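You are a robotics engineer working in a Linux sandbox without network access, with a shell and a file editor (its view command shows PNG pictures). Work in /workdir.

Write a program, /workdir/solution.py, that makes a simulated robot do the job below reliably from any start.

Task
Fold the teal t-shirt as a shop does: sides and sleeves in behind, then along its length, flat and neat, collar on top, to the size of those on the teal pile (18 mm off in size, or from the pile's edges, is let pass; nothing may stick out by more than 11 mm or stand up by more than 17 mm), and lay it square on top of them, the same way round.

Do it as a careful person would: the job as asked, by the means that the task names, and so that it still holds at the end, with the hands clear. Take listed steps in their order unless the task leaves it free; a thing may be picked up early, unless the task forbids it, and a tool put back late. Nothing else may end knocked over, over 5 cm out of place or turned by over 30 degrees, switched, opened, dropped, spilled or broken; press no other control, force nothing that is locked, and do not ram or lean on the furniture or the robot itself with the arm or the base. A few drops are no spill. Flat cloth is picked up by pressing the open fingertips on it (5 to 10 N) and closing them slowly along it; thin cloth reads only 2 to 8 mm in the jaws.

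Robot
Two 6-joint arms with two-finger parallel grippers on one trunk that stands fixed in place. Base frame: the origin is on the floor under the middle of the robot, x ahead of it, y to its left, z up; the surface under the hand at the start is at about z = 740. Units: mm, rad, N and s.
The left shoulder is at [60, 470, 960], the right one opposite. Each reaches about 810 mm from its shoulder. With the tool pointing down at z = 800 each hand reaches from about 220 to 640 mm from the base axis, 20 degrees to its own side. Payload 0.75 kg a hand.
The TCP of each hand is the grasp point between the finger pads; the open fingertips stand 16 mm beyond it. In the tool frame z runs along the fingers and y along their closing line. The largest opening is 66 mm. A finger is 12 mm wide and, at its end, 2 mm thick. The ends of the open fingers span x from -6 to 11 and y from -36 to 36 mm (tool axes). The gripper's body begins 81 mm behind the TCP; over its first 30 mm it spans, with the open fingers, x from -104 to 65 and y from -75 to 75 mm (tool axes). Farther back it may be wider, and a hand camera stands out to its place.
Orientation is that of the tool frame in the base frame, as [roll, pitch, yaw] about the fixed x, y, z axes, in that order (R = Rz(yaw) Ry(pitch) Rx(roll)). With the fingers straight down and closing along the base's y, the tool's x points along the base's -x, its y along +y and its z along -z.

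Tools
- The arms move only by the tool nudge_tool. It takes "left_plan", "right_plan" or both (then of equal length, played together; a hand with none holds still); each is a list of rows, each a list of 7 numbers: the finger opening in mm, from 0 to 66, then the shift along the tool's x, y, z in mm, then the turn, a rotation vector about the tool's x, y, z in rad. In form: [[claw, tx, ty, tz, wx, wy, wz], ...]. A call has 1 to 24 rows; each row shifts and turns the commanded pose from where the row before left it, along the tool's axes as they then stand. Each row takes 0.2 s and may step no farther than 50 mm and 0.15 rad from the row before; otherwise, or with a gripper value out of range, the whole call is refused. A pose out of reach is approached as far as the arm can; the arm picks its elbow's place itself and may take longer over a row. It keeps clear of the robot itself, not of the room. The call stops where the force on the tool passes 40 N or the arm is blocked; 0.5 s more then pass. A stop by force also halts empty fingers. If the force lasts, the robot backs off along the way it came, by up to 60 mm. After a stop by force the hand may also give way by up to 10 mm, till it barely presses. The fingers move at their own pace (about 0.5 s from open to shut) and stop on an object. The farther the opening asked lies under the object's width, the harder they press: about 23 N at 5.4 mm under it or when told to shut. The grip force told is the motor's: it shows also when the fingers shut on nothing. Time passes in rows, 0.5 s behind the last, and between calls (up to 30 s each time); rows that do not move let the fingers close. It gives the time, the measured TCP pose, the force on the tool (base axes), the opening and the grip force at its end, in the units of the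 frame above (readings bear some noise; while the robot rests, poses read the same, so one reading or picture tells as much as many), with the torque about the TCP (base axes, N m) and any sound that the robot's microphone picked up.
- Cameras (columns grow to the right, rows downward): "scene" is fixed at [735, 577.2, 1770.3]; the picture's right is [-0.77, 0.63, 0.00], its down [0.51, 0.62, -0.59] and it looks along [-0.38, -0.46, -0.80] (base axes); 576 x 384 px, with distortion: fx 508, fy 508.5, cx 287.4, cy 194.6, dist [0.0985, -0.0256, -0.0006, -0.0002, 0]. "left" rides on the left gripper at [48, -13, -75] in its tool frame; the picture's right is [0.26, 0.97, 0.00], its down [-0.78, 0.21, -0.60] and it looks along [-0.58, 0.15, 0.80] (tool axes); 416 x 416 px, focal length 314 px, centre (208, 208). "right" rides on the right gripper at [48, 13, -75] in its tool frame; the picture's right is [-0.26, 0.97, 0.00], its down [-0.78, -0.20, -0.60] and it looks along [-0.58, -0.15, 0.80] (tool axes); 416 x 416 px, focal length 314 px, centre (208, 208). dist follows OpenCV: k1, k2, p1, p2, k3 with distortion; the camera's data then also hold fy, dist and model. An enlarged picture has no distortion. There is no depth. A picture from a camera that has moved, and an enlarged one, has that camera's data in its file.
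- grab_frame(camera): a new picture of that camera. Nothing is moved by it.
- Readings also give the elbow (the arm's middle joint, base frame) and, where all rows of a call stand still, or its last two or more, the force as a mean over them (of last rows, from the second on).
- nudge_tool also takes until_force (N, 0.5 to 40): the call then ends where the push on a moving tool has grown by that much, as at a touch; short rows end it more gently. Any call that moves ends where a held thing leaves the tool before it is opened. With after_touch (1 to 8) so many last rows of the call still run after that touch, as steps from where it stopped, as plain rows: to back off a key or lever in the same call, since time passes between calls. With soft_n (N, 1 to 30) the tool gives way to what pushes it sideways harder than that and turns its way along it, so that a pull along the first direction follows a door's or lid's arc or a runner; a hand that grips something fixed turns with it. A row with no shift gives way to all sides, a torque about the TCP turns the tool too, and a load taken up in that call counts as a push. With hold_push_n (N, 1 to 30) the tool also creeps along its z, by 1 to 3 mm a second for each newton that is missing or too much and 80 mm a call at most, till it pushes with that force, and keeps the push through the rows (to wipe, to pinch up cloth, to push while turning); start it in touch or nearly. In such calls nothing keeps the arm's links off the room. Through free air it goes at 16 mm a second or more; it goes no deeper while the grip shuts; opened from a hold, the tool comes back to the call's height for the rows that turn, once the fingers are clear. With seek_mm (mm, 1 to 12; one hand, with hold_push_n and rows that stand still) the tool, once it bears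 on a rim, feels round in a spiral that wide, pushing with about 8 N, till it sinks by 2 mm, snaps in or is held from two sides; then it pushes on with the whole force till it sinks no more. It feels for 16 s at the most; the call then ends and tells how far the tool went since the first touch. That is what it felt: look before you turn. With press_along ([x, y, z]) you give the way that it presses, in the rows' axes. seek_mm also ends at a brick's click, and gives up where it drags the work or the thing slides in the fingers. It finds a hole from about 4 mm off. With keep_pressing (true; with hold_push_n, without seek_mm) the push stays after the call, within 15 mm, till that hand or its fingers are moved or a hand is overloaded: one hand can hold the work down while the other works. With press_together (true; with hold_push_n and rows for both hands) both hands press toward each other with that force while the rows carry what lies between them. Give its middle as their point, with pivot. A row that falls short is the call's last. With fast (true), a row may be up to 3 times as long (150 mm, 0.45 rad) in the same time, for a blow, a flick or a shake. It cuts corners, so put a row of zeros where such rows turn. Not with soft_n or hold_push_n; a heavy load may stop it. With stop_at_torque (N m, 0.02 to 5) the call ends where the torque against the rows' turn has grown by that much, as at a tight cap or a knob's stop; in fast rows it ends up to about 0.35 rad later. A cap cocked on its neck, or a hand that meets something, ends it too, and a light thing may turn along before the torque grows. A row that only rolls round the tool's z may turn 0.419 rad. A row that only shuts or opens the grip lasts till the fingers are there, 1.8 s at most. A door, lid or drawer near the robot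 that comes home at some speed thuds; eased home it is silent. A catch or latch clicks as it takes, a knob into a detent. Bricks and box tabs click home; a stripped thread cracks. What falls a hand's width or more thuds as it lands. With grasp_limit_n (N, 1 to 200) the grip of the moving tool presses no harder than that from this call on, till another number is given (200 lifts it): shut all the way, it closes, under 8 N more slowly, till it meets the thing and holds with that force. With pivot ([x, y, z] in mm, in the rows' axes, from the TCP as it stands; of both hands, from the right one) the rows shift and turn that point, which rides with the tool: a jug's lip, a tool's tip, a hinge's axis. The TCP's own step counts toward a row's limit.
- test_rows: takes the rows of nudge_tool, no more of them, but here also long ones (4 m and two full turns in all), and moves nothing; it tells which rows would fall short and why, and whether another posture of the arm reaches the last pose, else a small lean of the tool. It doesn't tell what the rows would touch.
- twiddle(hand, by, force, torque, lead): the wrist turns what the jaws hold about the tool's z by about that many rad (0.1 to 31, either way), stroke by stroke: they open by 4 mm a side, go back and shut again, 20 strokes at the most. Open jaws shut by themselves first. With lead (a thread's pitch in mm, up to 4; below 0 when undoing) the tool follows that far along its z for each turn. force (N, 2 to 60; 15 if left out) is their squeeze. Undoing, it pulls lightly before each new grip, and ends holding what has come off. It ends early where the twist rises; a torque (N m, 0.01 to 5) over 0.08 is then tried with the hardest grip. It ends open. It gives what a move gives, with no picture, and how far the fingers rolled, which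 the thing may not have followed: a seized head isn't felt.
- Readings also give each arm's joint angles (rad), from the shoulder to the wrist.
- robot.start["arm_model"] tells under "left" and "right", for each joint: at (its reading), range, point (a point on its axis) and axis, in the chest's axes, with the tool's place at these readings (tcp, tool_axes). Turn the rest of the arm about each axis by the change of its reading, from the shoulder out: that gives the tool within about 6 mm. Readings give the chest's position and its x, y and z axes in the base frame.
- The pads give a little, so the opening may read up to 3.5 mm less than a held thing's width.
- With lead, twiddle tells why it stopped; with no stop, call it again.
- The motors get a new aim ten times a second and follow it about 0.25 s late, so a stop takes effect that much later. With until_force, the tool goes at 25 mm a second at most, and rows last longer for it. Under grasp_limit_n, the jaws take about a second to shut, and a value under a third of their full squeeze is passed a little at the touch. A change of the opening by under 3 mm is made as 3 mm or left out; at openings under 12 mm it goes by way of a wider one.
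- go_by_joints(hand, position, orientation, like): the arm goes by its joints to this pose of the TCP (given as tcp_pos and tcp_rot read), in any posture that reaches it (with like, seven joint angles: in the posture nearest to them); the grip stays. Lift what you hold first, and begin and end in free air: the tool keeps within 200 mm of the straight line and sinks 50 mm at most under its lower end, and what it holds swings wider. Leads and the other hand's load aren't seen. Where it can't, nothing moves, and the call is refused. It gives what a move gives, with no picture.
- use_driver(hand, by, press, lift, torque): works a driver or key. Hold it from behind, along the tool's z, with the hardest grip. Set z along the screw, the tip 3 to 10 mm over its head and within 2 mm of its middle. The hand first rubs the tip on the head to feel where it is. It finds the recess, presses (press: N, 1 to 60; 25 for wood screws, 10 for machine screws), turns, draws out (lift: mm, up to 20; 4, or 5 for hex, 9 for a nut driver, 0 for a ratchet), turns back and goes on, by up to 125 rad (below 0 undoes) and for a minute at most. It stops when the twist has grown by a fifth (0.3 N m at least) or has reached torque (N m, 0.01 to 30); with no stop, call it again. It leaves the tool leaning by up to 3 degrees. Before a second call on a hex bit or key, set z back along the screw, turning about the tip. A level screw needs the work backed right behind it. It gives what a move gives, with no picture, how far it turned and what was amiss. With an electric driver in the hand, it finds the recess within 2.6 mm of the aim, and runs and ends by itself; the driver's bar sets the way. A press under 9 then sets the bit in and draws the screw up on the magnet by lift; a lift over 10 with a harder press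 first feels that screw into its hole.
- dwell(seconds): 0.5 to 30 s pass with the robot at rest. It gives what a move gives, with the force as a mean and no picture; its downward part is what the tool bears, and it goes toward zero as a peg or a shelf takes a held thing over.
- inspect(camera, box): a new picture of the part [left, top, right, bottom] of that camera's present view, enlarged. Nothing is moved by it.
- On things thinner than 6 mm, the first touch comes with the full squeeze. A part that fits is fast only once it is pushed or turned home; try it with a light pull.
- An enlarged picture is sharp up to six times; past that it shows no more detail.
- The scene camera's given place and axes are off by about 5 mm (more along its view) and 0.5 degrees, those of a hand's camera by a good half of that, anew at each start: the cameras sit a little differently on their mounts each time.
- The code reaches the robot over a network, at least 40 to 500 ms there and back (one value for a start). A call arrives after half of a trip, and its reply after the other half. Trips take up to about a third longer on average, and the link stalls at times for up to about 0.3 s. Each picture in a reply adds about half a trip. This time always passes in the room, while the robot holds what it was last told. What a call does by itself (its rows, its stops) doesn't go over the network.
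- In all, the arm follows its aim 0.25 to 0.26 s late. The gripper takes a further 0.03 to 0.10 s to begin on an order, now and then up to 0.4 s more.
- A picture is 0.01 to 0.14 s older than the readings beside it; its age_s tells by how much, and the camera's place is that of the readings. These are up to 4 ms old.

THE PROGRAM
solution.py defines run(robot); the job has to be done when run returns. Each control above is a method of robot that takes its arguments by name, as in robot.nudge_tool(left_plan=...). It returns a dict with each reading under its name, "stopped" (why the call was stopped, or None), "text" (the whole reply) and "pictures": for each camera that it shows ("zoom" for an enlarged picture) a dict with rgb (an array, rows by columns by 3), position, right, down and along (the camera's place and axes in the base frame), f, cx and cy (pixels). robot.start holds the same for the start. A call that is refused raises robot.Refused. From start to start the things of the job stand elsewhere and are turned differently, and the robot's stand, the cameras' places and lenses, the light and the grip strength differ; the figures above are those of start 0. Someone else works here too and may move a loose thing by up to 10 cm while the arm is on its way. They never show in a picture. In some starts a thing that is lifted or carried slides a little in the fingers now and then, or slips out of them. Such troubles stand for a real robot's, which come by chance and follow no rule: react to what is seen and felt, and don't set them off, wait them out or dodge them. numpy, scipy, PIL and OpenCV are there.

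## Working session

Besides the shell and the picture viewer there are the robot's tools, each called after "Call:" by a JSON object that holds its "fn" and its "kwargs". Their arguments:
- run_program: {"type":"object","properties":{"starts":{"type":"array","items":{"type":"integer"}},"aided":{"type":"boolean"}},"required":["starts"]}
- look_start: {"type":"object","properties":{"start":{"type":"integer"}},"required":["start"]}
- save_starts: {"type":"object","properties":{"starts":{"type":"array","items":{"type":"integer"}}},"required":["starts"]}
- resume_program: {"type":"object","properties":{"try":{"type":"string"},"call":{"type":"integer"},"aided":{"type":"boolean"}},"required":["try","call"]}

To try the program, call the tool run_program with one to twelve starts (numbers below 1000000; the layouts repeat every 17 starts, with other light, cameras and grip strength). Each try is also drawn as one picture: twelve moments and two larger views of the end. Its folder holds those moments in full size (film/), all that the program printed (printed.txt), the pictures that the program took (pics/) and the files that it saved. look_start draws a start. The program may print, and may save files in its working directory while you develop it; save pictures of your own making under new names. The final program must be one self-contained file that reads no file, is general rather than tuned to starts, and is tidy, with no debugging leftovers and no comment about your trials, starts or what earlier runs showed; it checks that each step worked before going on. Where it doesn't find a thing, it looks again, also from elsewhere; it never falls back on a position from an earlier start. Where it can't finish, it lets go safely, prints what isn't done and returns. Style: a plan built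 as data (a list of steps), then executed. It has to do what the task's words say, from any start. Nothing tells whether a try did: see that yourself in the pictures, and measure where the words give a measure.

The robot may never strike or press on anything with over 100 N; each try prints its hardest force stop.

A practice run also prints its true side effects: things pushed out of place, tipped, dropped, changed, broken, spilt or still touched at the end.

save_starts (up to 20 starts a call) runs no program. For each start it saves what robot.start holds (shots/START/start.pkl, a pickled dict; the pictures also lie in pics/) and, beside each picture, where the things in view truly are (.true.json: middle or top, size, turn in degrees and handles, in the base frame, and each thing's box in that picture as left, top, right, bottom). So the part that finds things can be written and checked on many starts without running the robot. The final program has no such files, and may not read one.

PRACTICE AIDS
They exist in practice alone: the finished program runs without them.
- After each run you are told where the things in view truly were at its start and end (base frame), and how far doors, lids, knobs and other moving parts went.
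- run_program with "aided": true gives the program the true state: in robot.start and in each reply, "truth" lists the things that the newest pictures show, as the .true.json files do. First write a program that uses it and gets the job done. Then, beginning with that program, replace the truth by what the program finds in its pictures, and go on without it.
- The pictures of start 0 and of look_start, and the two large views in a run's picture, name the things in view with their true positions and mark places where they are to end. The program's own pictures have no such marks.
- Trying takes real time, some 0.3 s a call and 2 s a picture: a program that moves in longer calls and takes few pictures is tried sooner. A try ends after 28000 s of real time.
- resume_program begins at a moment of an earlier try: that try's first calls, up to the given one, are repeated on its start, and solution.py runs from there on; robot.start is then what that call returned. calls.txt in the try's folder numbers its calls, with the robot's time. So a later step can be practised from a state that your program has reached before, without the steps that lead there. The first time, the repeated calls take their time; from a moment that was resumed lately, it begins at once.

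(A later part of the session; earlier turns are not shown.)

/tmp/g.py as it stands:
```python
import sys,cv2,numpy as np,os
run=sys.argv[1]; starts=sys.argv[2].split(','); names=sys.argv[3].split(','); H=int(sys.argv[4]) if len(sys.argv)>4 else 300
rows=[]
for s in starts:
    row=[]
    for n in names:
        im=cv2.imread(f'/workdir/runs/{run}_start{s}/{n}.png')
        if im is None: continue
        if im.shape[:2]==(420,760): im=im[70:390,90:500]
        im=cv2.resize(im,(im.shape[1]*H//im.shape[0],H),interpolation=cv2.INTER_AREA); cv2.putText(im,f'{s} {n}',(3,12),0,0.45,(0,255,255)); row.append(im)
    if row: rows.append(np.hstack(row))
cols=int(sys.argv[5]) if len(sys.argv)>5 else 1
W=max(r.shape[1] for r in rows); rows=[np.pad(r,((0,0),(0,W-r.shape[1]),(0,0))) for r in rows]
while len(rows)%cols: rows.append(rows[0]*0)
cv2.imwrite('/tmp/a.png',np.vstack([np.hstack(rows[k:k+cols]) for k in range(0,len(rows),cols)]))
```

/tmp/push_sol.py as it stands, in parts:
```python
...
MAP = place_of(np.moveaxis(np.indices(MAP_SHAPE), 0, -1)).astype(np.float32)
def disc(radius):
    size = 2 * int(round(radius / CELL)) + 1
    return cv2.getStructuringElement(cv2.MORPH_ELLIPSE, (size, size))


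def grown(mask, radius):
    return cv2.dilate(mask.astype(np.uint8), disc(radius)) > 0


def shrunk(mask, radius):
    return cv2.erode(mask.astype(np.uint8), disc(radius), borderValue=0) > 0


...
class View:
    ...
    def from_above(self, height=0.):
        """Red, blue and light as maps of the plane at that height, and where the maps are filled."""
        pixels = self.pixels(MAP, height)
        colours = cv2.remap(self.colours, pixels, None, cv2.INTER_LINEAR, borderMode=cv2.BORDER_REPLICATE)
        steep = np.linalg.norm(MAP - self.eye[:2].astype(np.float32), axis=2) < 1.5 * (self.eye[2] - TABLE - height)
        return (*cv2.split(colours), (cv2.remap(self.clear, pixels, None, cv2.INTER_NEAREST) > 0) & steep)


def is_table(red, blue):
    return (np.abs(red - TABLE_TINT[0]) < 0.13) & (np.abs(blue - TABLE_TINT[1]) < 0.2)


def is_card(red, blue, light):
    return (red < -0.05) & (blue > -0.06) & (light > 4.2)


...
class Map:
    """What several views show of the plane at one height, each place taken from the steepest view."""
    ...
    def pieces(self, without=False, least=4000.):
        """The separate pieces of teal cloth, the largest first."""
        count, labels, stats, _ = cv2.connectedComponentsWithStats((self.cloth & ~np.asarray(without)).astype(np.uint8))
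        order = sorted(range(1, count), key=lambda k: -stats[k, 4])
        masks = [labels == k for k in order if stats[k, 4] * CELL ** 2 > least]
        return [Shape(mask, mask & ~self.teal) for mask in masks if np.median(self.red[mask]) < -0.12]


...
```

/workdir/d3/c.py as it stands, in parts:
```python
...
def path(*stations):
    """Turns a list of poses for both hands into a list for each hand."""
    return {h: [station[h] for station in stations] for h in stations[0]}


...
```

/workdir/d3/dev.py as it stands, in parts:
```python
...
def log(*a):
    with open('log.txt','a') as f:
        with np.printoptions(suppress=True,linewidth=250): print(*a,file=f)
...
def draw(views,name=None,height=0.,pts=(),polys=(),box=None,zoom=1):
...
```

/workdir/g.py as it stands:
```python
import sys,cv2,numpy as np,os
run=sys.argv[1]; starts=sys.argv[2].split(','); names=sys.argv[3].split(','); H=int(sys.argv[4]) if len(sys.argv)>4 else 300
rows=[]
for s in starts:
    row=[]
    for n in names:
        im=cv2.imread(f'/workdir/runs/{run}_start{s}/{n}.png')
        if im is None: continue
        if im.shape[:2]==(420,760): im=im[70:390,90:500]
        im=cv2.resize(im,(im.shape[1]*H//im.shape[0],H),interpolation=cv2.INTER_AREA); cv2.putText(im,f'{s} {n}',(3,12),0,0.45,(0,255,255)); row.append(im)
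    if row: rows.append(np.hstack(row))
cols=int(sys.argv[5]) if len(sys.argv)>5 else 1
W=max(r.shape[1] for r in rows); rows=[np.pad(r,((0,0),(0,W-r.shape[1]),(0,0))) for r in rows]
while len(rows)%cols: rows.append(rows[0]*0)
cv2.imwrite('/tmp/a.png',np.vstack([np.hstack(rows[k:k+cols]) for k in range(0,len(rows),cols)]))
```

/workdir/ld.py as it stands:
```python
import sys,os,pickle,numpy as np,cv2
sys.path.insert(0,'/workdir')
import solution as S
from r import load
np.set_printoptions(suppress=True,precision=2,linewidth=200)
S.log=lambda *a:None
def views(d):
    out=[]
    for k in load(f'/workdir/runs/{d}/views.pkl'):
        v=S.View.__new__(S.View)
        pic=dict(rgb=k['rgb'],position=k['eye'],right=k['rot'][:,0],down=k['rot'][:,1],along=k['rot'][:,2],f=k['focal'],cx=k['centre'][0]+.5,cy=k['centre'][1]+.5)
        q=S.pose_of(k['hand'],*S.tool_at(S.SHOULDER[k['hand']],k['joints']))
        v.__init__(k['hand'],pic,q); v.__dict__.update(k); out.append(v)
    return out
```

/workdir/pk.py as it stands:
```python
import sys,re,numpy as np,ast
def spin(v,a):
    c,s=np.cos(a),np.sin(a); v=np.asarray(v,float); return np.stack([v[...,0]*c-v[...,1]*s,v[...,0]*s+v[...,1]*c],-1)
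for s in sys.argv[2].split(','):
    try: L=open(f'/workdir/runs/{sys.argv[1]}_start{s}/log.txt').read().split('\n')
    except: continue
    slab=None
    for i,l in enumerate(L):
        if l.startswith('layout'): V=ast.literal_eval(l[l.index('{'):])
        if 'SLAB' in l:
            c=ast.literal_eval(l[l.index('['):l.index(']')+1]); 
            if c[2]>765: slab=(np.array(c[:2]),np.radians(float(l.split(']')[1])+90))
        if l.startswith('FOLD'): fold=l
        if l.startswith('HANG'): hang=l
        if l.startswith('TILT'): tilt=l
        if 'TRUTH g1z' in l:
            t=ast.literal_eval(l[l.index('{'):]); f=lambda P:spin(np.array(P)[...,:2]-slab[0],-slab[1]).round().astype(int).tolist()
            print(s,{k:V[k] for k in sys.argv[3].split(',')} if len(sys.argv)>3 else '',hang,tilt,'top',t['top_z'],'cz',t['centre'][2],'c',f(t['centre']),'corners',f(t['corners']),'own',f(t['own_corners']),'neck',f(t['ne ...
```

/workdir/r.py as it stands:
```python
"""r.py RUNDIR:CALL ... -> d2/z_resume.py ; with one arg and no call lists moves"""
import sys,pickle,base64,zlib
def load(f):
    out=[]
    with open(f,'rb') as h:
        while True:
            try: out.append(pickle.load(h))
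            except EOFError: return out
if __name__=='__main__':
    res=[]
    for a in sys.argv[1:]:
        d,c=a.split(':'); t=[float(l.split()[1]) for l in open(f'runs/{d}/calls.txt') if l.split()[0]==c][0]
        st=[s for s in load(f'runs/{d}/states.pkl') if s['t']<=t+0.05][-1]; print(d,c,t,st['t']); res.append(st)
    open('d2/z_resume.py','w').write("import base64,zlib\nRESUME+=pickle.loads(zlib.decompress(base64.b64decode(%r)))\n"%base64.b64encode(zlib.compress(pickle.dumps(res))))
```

```bash
cd /workdir; ls runs | tail -15; python3 pk.py 023 $(ls runs | grep 023_ | sed 's/.*start//' | tr '\n' ',') keep,widths,lw,pat; python3 g.py 023 34,37,41,42,45 f1,g1,g1z,sl 330
```

```text
023_start46
023_start48
023_start50
tw_start0
tw_start1
tw_start11
tw_start13
tw_start15
tw_start16
tw_start2
tw_start3
tw_start4
tw_start6
tw_start7
tw_start9
34 {'keep': 0, 'widths': (190, 181), 'lw': 48.0, 'pat': True} HANG 236 TILT -0.25 top 826.0 cz 798.0 c [-4, -3] corners [[-118, 75], [-112, -85], [92, -112], [82, 119]] own [[101, 56], [94, -97], [46, 7], [64, -15]] neck [112, 1]
37 {'keep': 1, 'widths': (186, 174), 'lw': 48.0, 'pat': True} HANG 236 TILT 0.0 top 825.0 cz 798.0 c [-4, -8] corners [[-112, 82], [-110, -86], [96, -125], [111, 90]] own [[65, 21], [63, -75], [40, -2], [52, 12]] neck [116, -36]
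39 {'keep': 0, 'widths': (190, 181), 'lw': 48.0, 'pat': False} HANG 236 TILT -0.05 top 817.0 cz 795.0 c [-1, -5] corners [[-111, 86], [-120, -78], [84, -135], [105, 107]] own [[107, 48], [101, -99], [58, -1], [68, -29]] neck [110, -29]
41 {'keep': 0, 'widths': (186, 174), 'lw': 48.0, 'pat': False} HANG 236 TILT 0.15 top 821.0 cz 797.0 c [-3, -5] corners [[-114, 84], [-117, -74], [86, -122], [111, 90]] own [[106, 60], [85, -104], [73, -8], [47, 14]] neck [109, -12]
42 {'keep': 1, 'widths': (190, 181), 'lw': 48.0, 'pat': True} HANG 236 TILT 0.0 top 821.0 cz 796.0 c [-2, 0] corners [[-111, 89], [-111, -91], [100, -112], [109, 103]] own [[116, 82], [104, -52], [49, 5], [56, 25]] neck [113, -10]
44 {'keep': 1, 'widths': (186, 174), 'lw': 48.0, 'pat': False} HANG 236 TILT -0.1 top 826.0 cz 797.0 c [-5, 3] corners [[-112, 86], [-117, -79], [91, -112], [104, 101]] own [[104, 72], [97, -55], [43, 13], [43, 32]] neck [103, -1]
45 {'keep': 0, 'widths': (190, 181), 'lw': 56.0, 'pat': False} HANG 236 TILT 0.05 top 819.0 cz 796.0 c [-12, -1] corners [[-124, 89], [-123, -72], [75, -120], [103, 98]] own [[84, 54], [84, -88], [49, -4], [43, -23]] neck [102, -13]
46 {'keep': 0, 'widths': (186, 174), 'lw': 56.0, 'pat': True} HANG 236 TILT 0.05 top 823.0 cz 796.0 c [-3, -1] corners [[-117, 87], [-113, -70], [76, -129], [91, 103]] own [[105, 78], [110, -65], [67, -7], [69, 48]] neck [110, -21]
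48 {'keep': 1, 'widths': (190, 181), 'lw': 56.0, 'pat': False} HANG 236 TILT -0.15 top 827.0 cz 797.0 c [-10, -1] corners [[-119, 84], [-113, -89], [90, -118], [101, 100]] own [[80, 24], [97, -46], [26, 13], [30, 27]] neck [110, -8]
```

View /tmp/a.png

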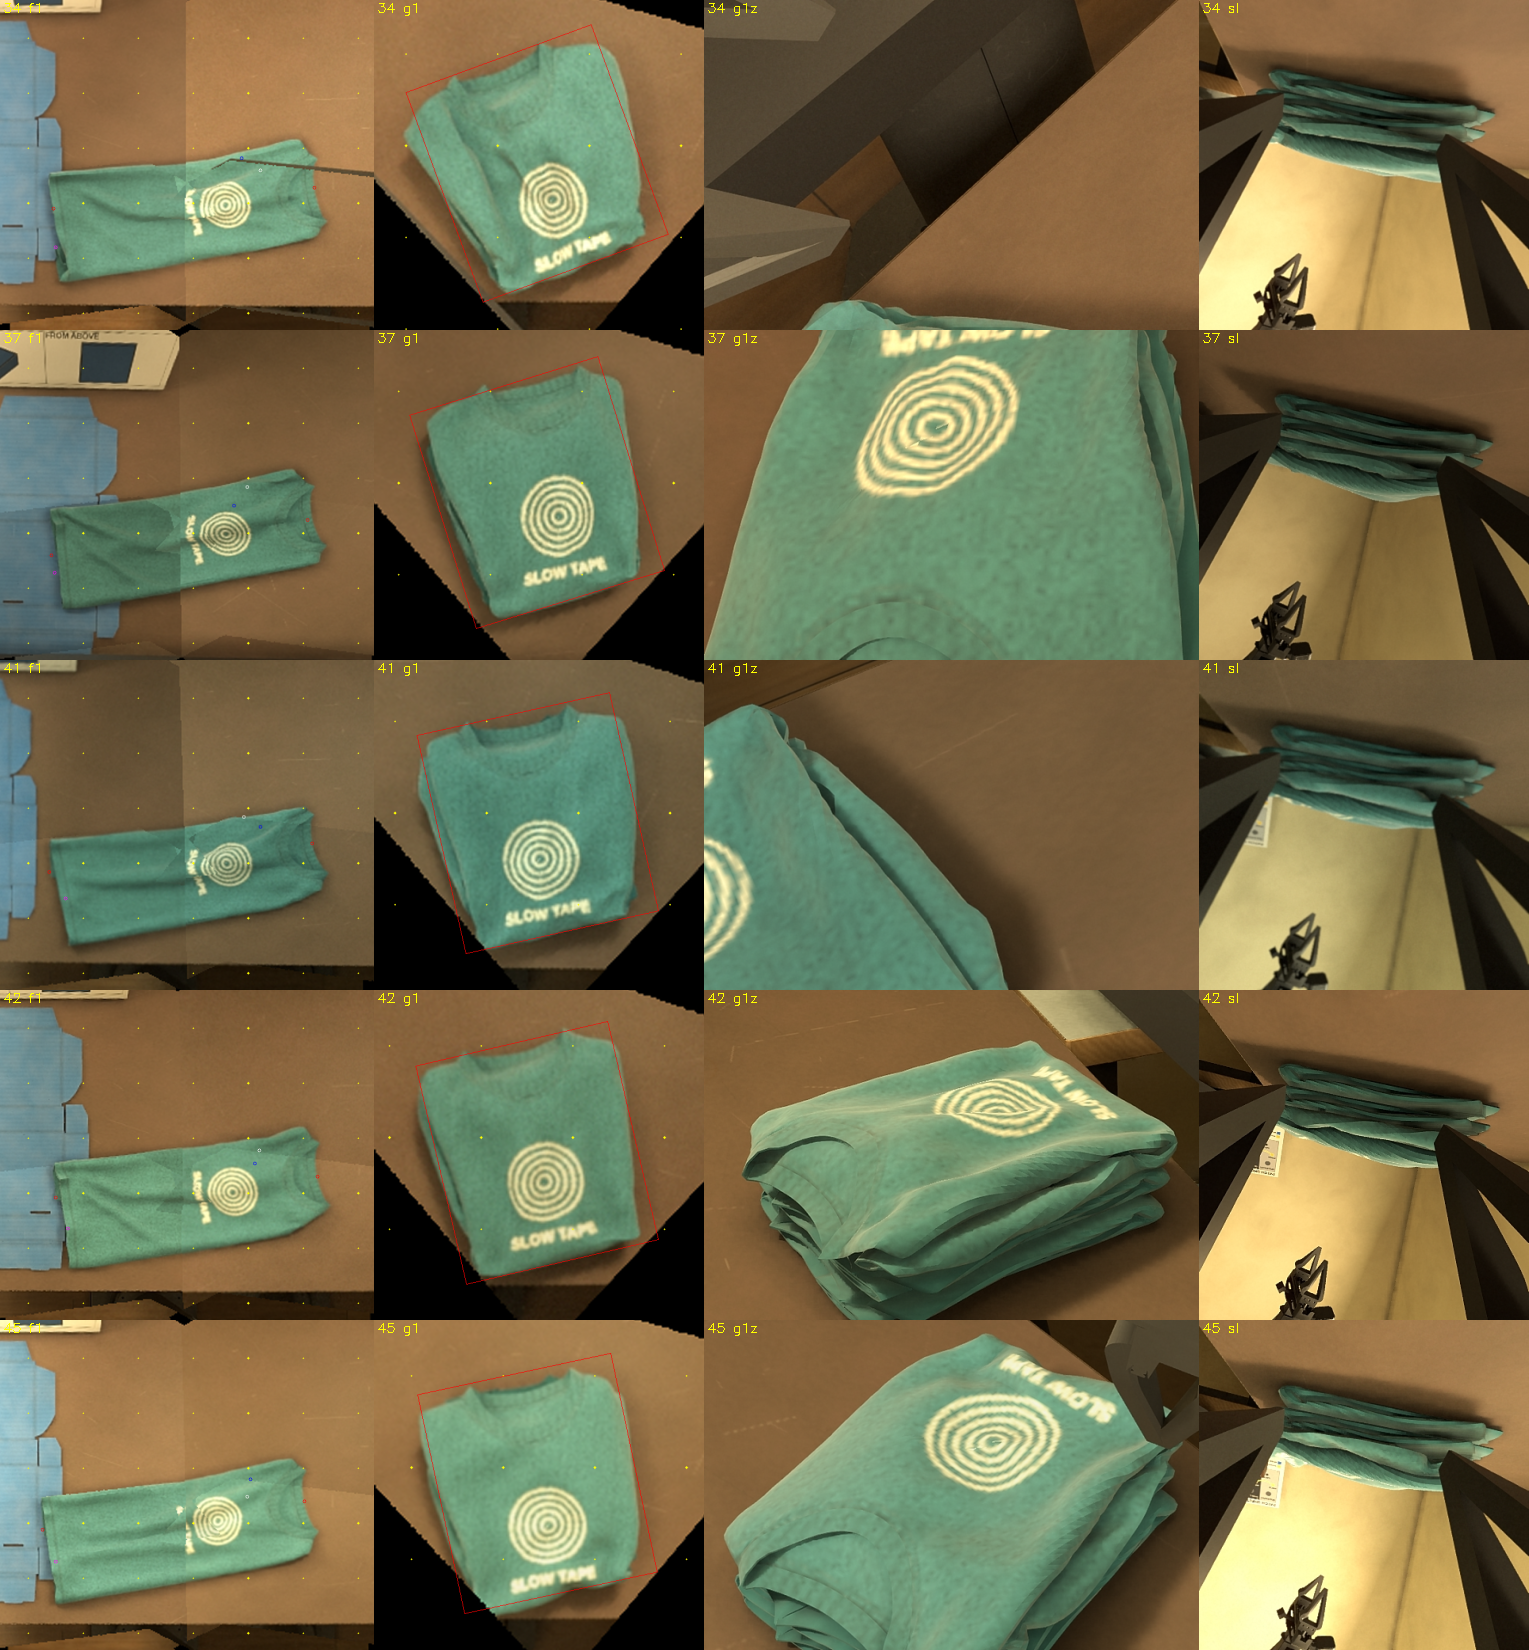

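```bash
cd /workdir; grep -n "STEP\|TROUBLE\|M5\|M4\|view 2[0-9]" runs/023_start36/log.txt | head -50; cat > /tmp/e1.py <<'E'
import sys; sys.path.insert(0,'/workdir')
from ld import *
V=views('023_start36')
m=S.Map(V[23:27],15.); p=m.pieces()[0]
stamp=S.disc(42).astype('f4'); sh=cv2.filter2D(p.ink.astype('f4'),-1,stamp/stamp.sum()); print(sh.max())
im=S.draw(V[23:27],None,15.)[::-1,::-1]
ink=np.dstack([p.ink*255]*3).astype('u1')
red=np.clip((m.red+.8)*200,0,255).astype('u1')
out=np.hstack([a[30:330,300:620] for a in (im,ink,np.dstack([red]*3))])
cv2.imwrite('/tmp/a.png',cv2.resize(out[...,::-1],None,fx=1.6,fy=1.6))
print(np.percentile(m.red[p.mask],[5,50,90,95,98,99]))
E
python3 /tmp/e1.py
```

```text
30:STEP take the shirt by a corner
38:STEP take the opposite corner
48:STEP take both sleeves
56:STEP lay the shirt out by its sleeves
63:  view 20 right
65:  view 21 left
66:  view 22 right
68:M4 338 117208.0 [298. 170.] [ 296. -168.]
69:STEP lay it flat by its hem
86:  view 23 left
87:  view 24 right
89:  view 25 left
90:  view 26 right
92:M5 [244.  30.] [ 0.997 -0.072] [349. 348. 347. 349. 349. 349. 349.] 476 None
93:TROUBLE lay it flat by its hem the shirt lies face down
98:  view 27 left
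99:  view 28 right
101:  view 29 left
104:STEP take the shirt by a corner
112:STEP take the opposite corner
135:STEP take both sleeves
159:TROUBLE take both sleeves a hand fell short of its aim
160:STEP start over
0.38423645
[-0.33 -0.31 -0.23 -0.03  0.03  0.05]
```

View /tmp/a.png

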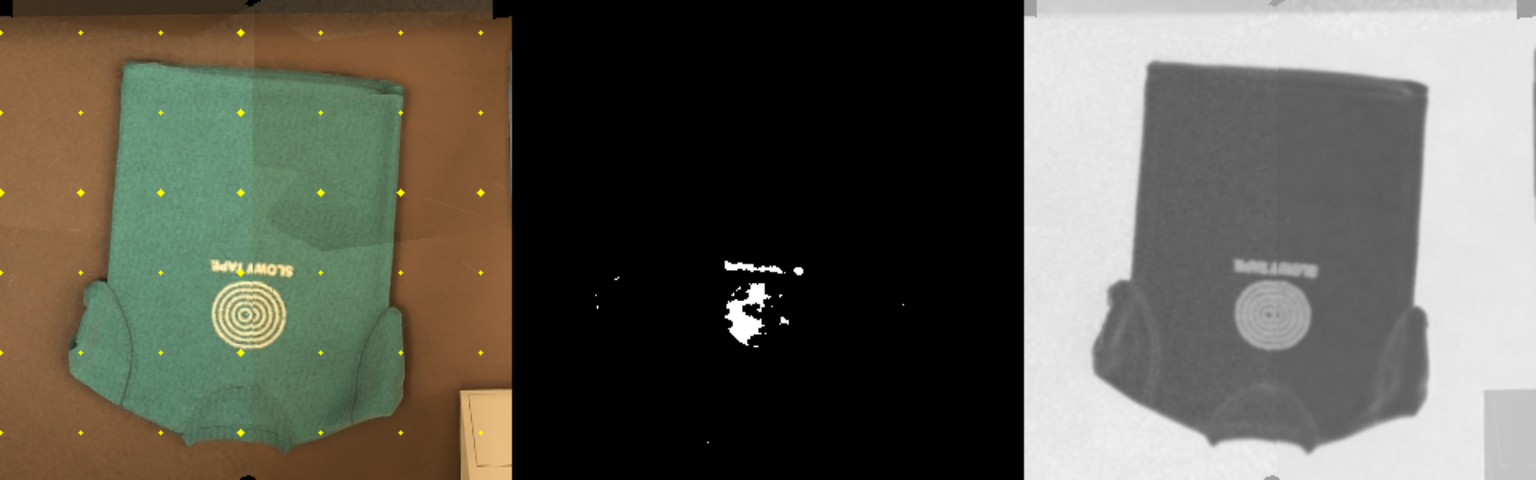

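```bash
cd /workdir; cat > /tmp/e2.py <<'E'
import sys,re,os; sys.path.insert(0,'/workdir')
from ld import *
stamp=S.disc(42).astype('f4'); stamp/=stamp.sum()
for d in sorted(os.listdir('runs')):
    if not d.startswith(('023','021')) or not os.path.exists(f'runs/{d}/views.pkl'): continue
    try: V=views(d)
    except Exception as e: print(d,e); continue
    last=None; out=[]
    for l in open(f'runs/{d}/log.txt'):
        if l.startswith('  view'): last=int(l.split()[1])
        k=l.split()[0] if l.split() else ''
        if k in('M4','M5','F0','F1','PACKET'):
            vs=V[last-3:last+1] if k!='PACKET' else V[last:last+1]
            m=S.Map(vs,dict(M4=0,M5=15,F0=3,F1=6,PACKET=53)[k]); P=m.pieces()
            p=max(P,key=lambda p:p.area*(p.middle[1]>-150 or k=='PACKET'))
            ink=S.shrunk(p.mask,6)&(m.red>np.median(m.red[p.mask])+0.11)
            a=cv2.filter2D(p.ink.astype('f4'),-1,stamp); b=cv2.filter2D(ink.astype('f4'),-1,stamp)
            ea=S.MAP[a>a.max()-.04].mean(0); eb=S.MAP[b>b.max()-.04].mean(0)
            out.append(f'{k} {a.max():.2f} {b.max():.2f} {np.linalg.norm(ea-eb):.0f}')
    print(d,' | '.join(out),flush=True)
E
python3 /tmp/e2.py
```

```text
023_start34 M4 0.05 0.14 90 | M5 0.61 1.00 11 | F0 0.99 1.00 0 | F1 0.94 1.00 1 | PACKET 0.77 0.91 1 | PACKET 0.79 0.93 0
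023_start35 M4 0.01 0.04 0
023_start36 M4 0.00 0.10 188 | M5 0.38 1.00 14
023_start37 M4 0.00 0.08 264 | M5 0.93 1.00 0 | F0 0.88 1.00 0 | F1 0.84 0.99 1 | PACKET 0.90 0.99 0 | PACKET 0.92 0.99 1
023_start39 M4 0.00 0.04 0 | M5 0.99 1.00 1 | F0 0.97 1.00 0 | M4 0.06 0.18 2 | M5 0.94 1.00 1 | F0 0.93 1.00 1 | F1 0.94 1.00 1 | PACKET 0.98 1.00 0
023_start41 M4 0.05 0.18 1 | M5 0.99 1.00 0 | F0 0.91 1.00 0 | F1 0.87 0.98 2 | PACKET 0.93 1.00 0
023_start42 M4 0.08 0.22 4 | M5 0.62 1.00 3 | F0 0.94 1.00 0 | F1 0.98 1.00 1 | PACKET 0.88 1.00 1 | PACKET 0.91 1.00 0
023_start44 M4 0.12 0.25 2 | M5 0.98 1.00 0 | F0 0.96 1.00 1 | F1 0.92 1.00 2 | PACKET 0.92 1.00 1
023_start45 M4 0.10 0.24 7 | M5 0.99 1.00 1 | F0 0.98 1.00 1 | F1 0.99 1.00 1 | PACKET 0.93 1.00 1
023_start46 M4 0.00 0.13 151 | M5 0.94 1.00 3 | F0 0.93 1.00 0 | F1 0.90 1.00 1 | PACKET 0.93 0.99 1 | PACKET 0.94 1.00 1
023_start48 M4 0.00 0.11 311 | M5 0.97 1.00 0 | F0 0.92 1.00 0 | F1 0.90 1.00 0 | PACKET 0.87 0.99 0
023_start50 M4 0.01 0.10 171 | M5 0.75 1.00 2 | F0 0.65 1.00 4 | F1 0.65 0.78 2
```

```bash
cd /workdir; cat > /tmp/e3.py <<'E'
import sys,re,os; sys.path.insert(0,'/workdir')
from ld import *
ims=[]
for s in (46,50,37,34,39,42,45,48):
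    V=views(f'023_start{s}')[:16]
    card=np.zeros(S.MAP_SHAPE,'f4'); table=card.copy()
    for v in V:
        red,blue,light,seen=v.from_above()
        card+=seen&S.is_card(red,blue,light); table+=seen&S.is_table(red,blue)
    c=S.grown(S.shrunk(card>np.maximum(table,0.5),6),6); t=table>np.maximum(card,.5)
    rim=S.grown(c,13)&S.grown(t,13)
    im=S.draw(V)[::-1,::-1].copy(); 
    e=rim&~S.shrunk(rim,2); im[e]=(255,0,0)
    im=im[30:330,480:720][::-1,::-1].copy(); cv2.putText(im,str(s),(3,12),0,.45,(255,255,0)); ims.append(im)
cv2.imwrite('/tmp/a.png',cv2.resize(np.vstack([np.hstack(ims[:4]),np.hstack(ims[4:])])[...,::-1],None,fx=1.6,fy=1.6))
E
python3 /tmp/e3.py; grep -n "STEP tuck in the second" -A14 runs/023_start46/log.txt | cut -c1-230; grep -n "STEP tuck in the second" -A14 runs/023_start50/log.txt | cut -c1-230
```

```text
117:STEP tuck in the second side and sleeve
118-TAKE left [432. 347.] -1.39 0 [431.98 346.88 756.     0.    -0.    -1.39]
119-TAKE right [500. -80.] 1.76 0 [499.67 -80.39 756.    -0.     0.     1.76]
120- t 185.8   | l [432. 347. 853.] [ 0.02 -0.04 -1.27] err [ 2.  0. 10.] F [-0.4, -0.3, 1.4] gap 39.6 | r [500. -83. 843.] [-0.    0.04  1.62] err [ 4. -1. -1.] F [-5.5, -4.4, -0.1] gap 40.0
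121- t 187.0   | l [431. 347. 784.] [ 0.01 -0.   -1.38] err [ 2. -1. 11.] F [0.8, 0.7, 0.9] gap 39.6 | r [505. -79. 779.] [0.   0.01 1.74] err [8. 3. 5.] F [1.3, 0.4, 0.1] gap 40.0
122- t 188.6 stopped in row 4 (left hand): the force on the tool passed its limit at 40 N (the readings are from after the stop); the commanded pose is now the measured one  | l [436. 344. 763.] [ 0.04 -0.01 -1.37] err [ 9. -5. 14
123-   RECLOSE
124- t 189.9   | l [439. 343. 762.] [ 0.05 -0.02 -1.38] err [ 3. -1.  7.] F [-1.5, 0.0, 8.8] gap 2.0 | r [501. -79. 758.] [0.02 0.03 1.75] err [3. 3. 8.] F [-0.5, -0.2, 4.8] gap 4.2
125-   pinch miss left [ 7.8 -3.8  5.7] gap 2.0
126-   pinch miss right [2.1 2.2 1.8] gap 4.2
127- t 191.3   | l [431. 343. 781.] [ 0.01  0.   -1.39] err [2. 1. 7.] F [0.2, 0.8, 1.1] gap 39.8
128- t 197.9   | l [433. 341. 763.] [ 0.02  0.   -1.39] err [ 4. -0. 11.] F [0.7, 0.6, 8.3] gap 2.0
129-   pinch miss left [-0.1  0.2  6.9] gap 2.0
130- t 199.3   | l [432. 339. 783.] [ 0.01  0.   -1.39] err [1. 2. 9.] F [1.1, -0.2, 0.9] gap 39.8
131- t 206.5   | l [434. 334. 763.] [ 0.02 -0.   -1.39] err [ 4. -1. 13.] F [0.7, 0.0, 8.2] gap 4.8
115:STEP tuck in the second side and sleeve
116-TAKE left [439. 349.] -1.4 0 [438.76 348.97 756.     0.    -0.    -1.4 ]
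117-TAKE right [500. -79.] 1.74 0 [500.18 -79.06 756.    -0.     0.     1.74]
118- t 194.5   | l [437. 350. 852.] [ 0.02 -0.04 -1.29] err [-0.  2.  9.] F [0.1, -0.1, 0.8] gap 39.5 | r [502. -83. 840.] [0.   0.04 1.61] err [ 5. -1. -3.] F [-3.9, -3.6, -0.2] gap 39.8
119- t 195.7   | l [437. 352. 783.] [ 0.01 -0.01 -1.4 ] err [1. 2. 9.] F [0.2, 0.7, 1.2] gap 39.5 | r [505. -80. 775.] [0.   0.01 1.73] err [7. 1. 1.] F [-0.2, 0.4, 0.4] gap 39.8
120- t 203.0   | l [438. 348. 762.] [ 0.02 -0.01 -1.4 ] err [ 4. -0. 12.] F [1.7, 0.5, 8.7] gap 0.0 | r [498. -79. 758.] [0.01 0.01 1.74] err [8. 4. 1.] F [-3.0, -3.8, 8.5] gap 4.5
121-   pinch miss left [-0.8 -0.9  6.3] gap 0.0
122-   pinch miss right [-1.8  0.2  2.5] gap 4.5
123- t 204.4   | l [436. 347. 785.] [ 0.01 -0.01 -1.4 ] err [-0.  3. 11.] F [0.8, -0.1, 1.5] gap 40.0
124- t 216.4   | l [439. 342. 764.] [ 0.02 -0.01 -1.4 ] err [ 3.  1. 16.] F [1.6, -0.1, 7.8] gap 5.6
125-   pinch miss left [ 0.  -1.4  7.7] gap 5.6
126-PAIR [469.2 131.6] 424.1 1.71
127- t 218.8   | l [311. 326. 900.] [ 0.02 -0.01 -1.4 ] err [-3.  4.  2.] F [2.2, -0.8, -0.8] gap 2.0 | r [377. -99. 888.] [-0.01 -0.01  1.74] err [  4.   2. -10.] F [3.1, 4.2, -0.8] gap 4.5
128- t 221.5   | l [431. 343. 772.] [ 0.02 -0.01 -1.41] err [-9. -1.  6.] F [-2.3, 0.3, 1.3] gap 2.0 | r [497. -75. 767.] [0.   0.01 1.74] err [-2.  5.  1.] F [-5.1, -3.0, 1.6] gap 4.5
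129- t 222.3   | l [440. 343. 767.] [ 0.02 -0.01 -1.41] err [-8. -1.  6.] F [-3.8, 1.1, 3.2] gap 2.0 | r [501. -77. 766.] [0.01 0.01 1.74] err [-1.  8.  1.] F [0.5, 0.4, 0.3] gap 4.5
```

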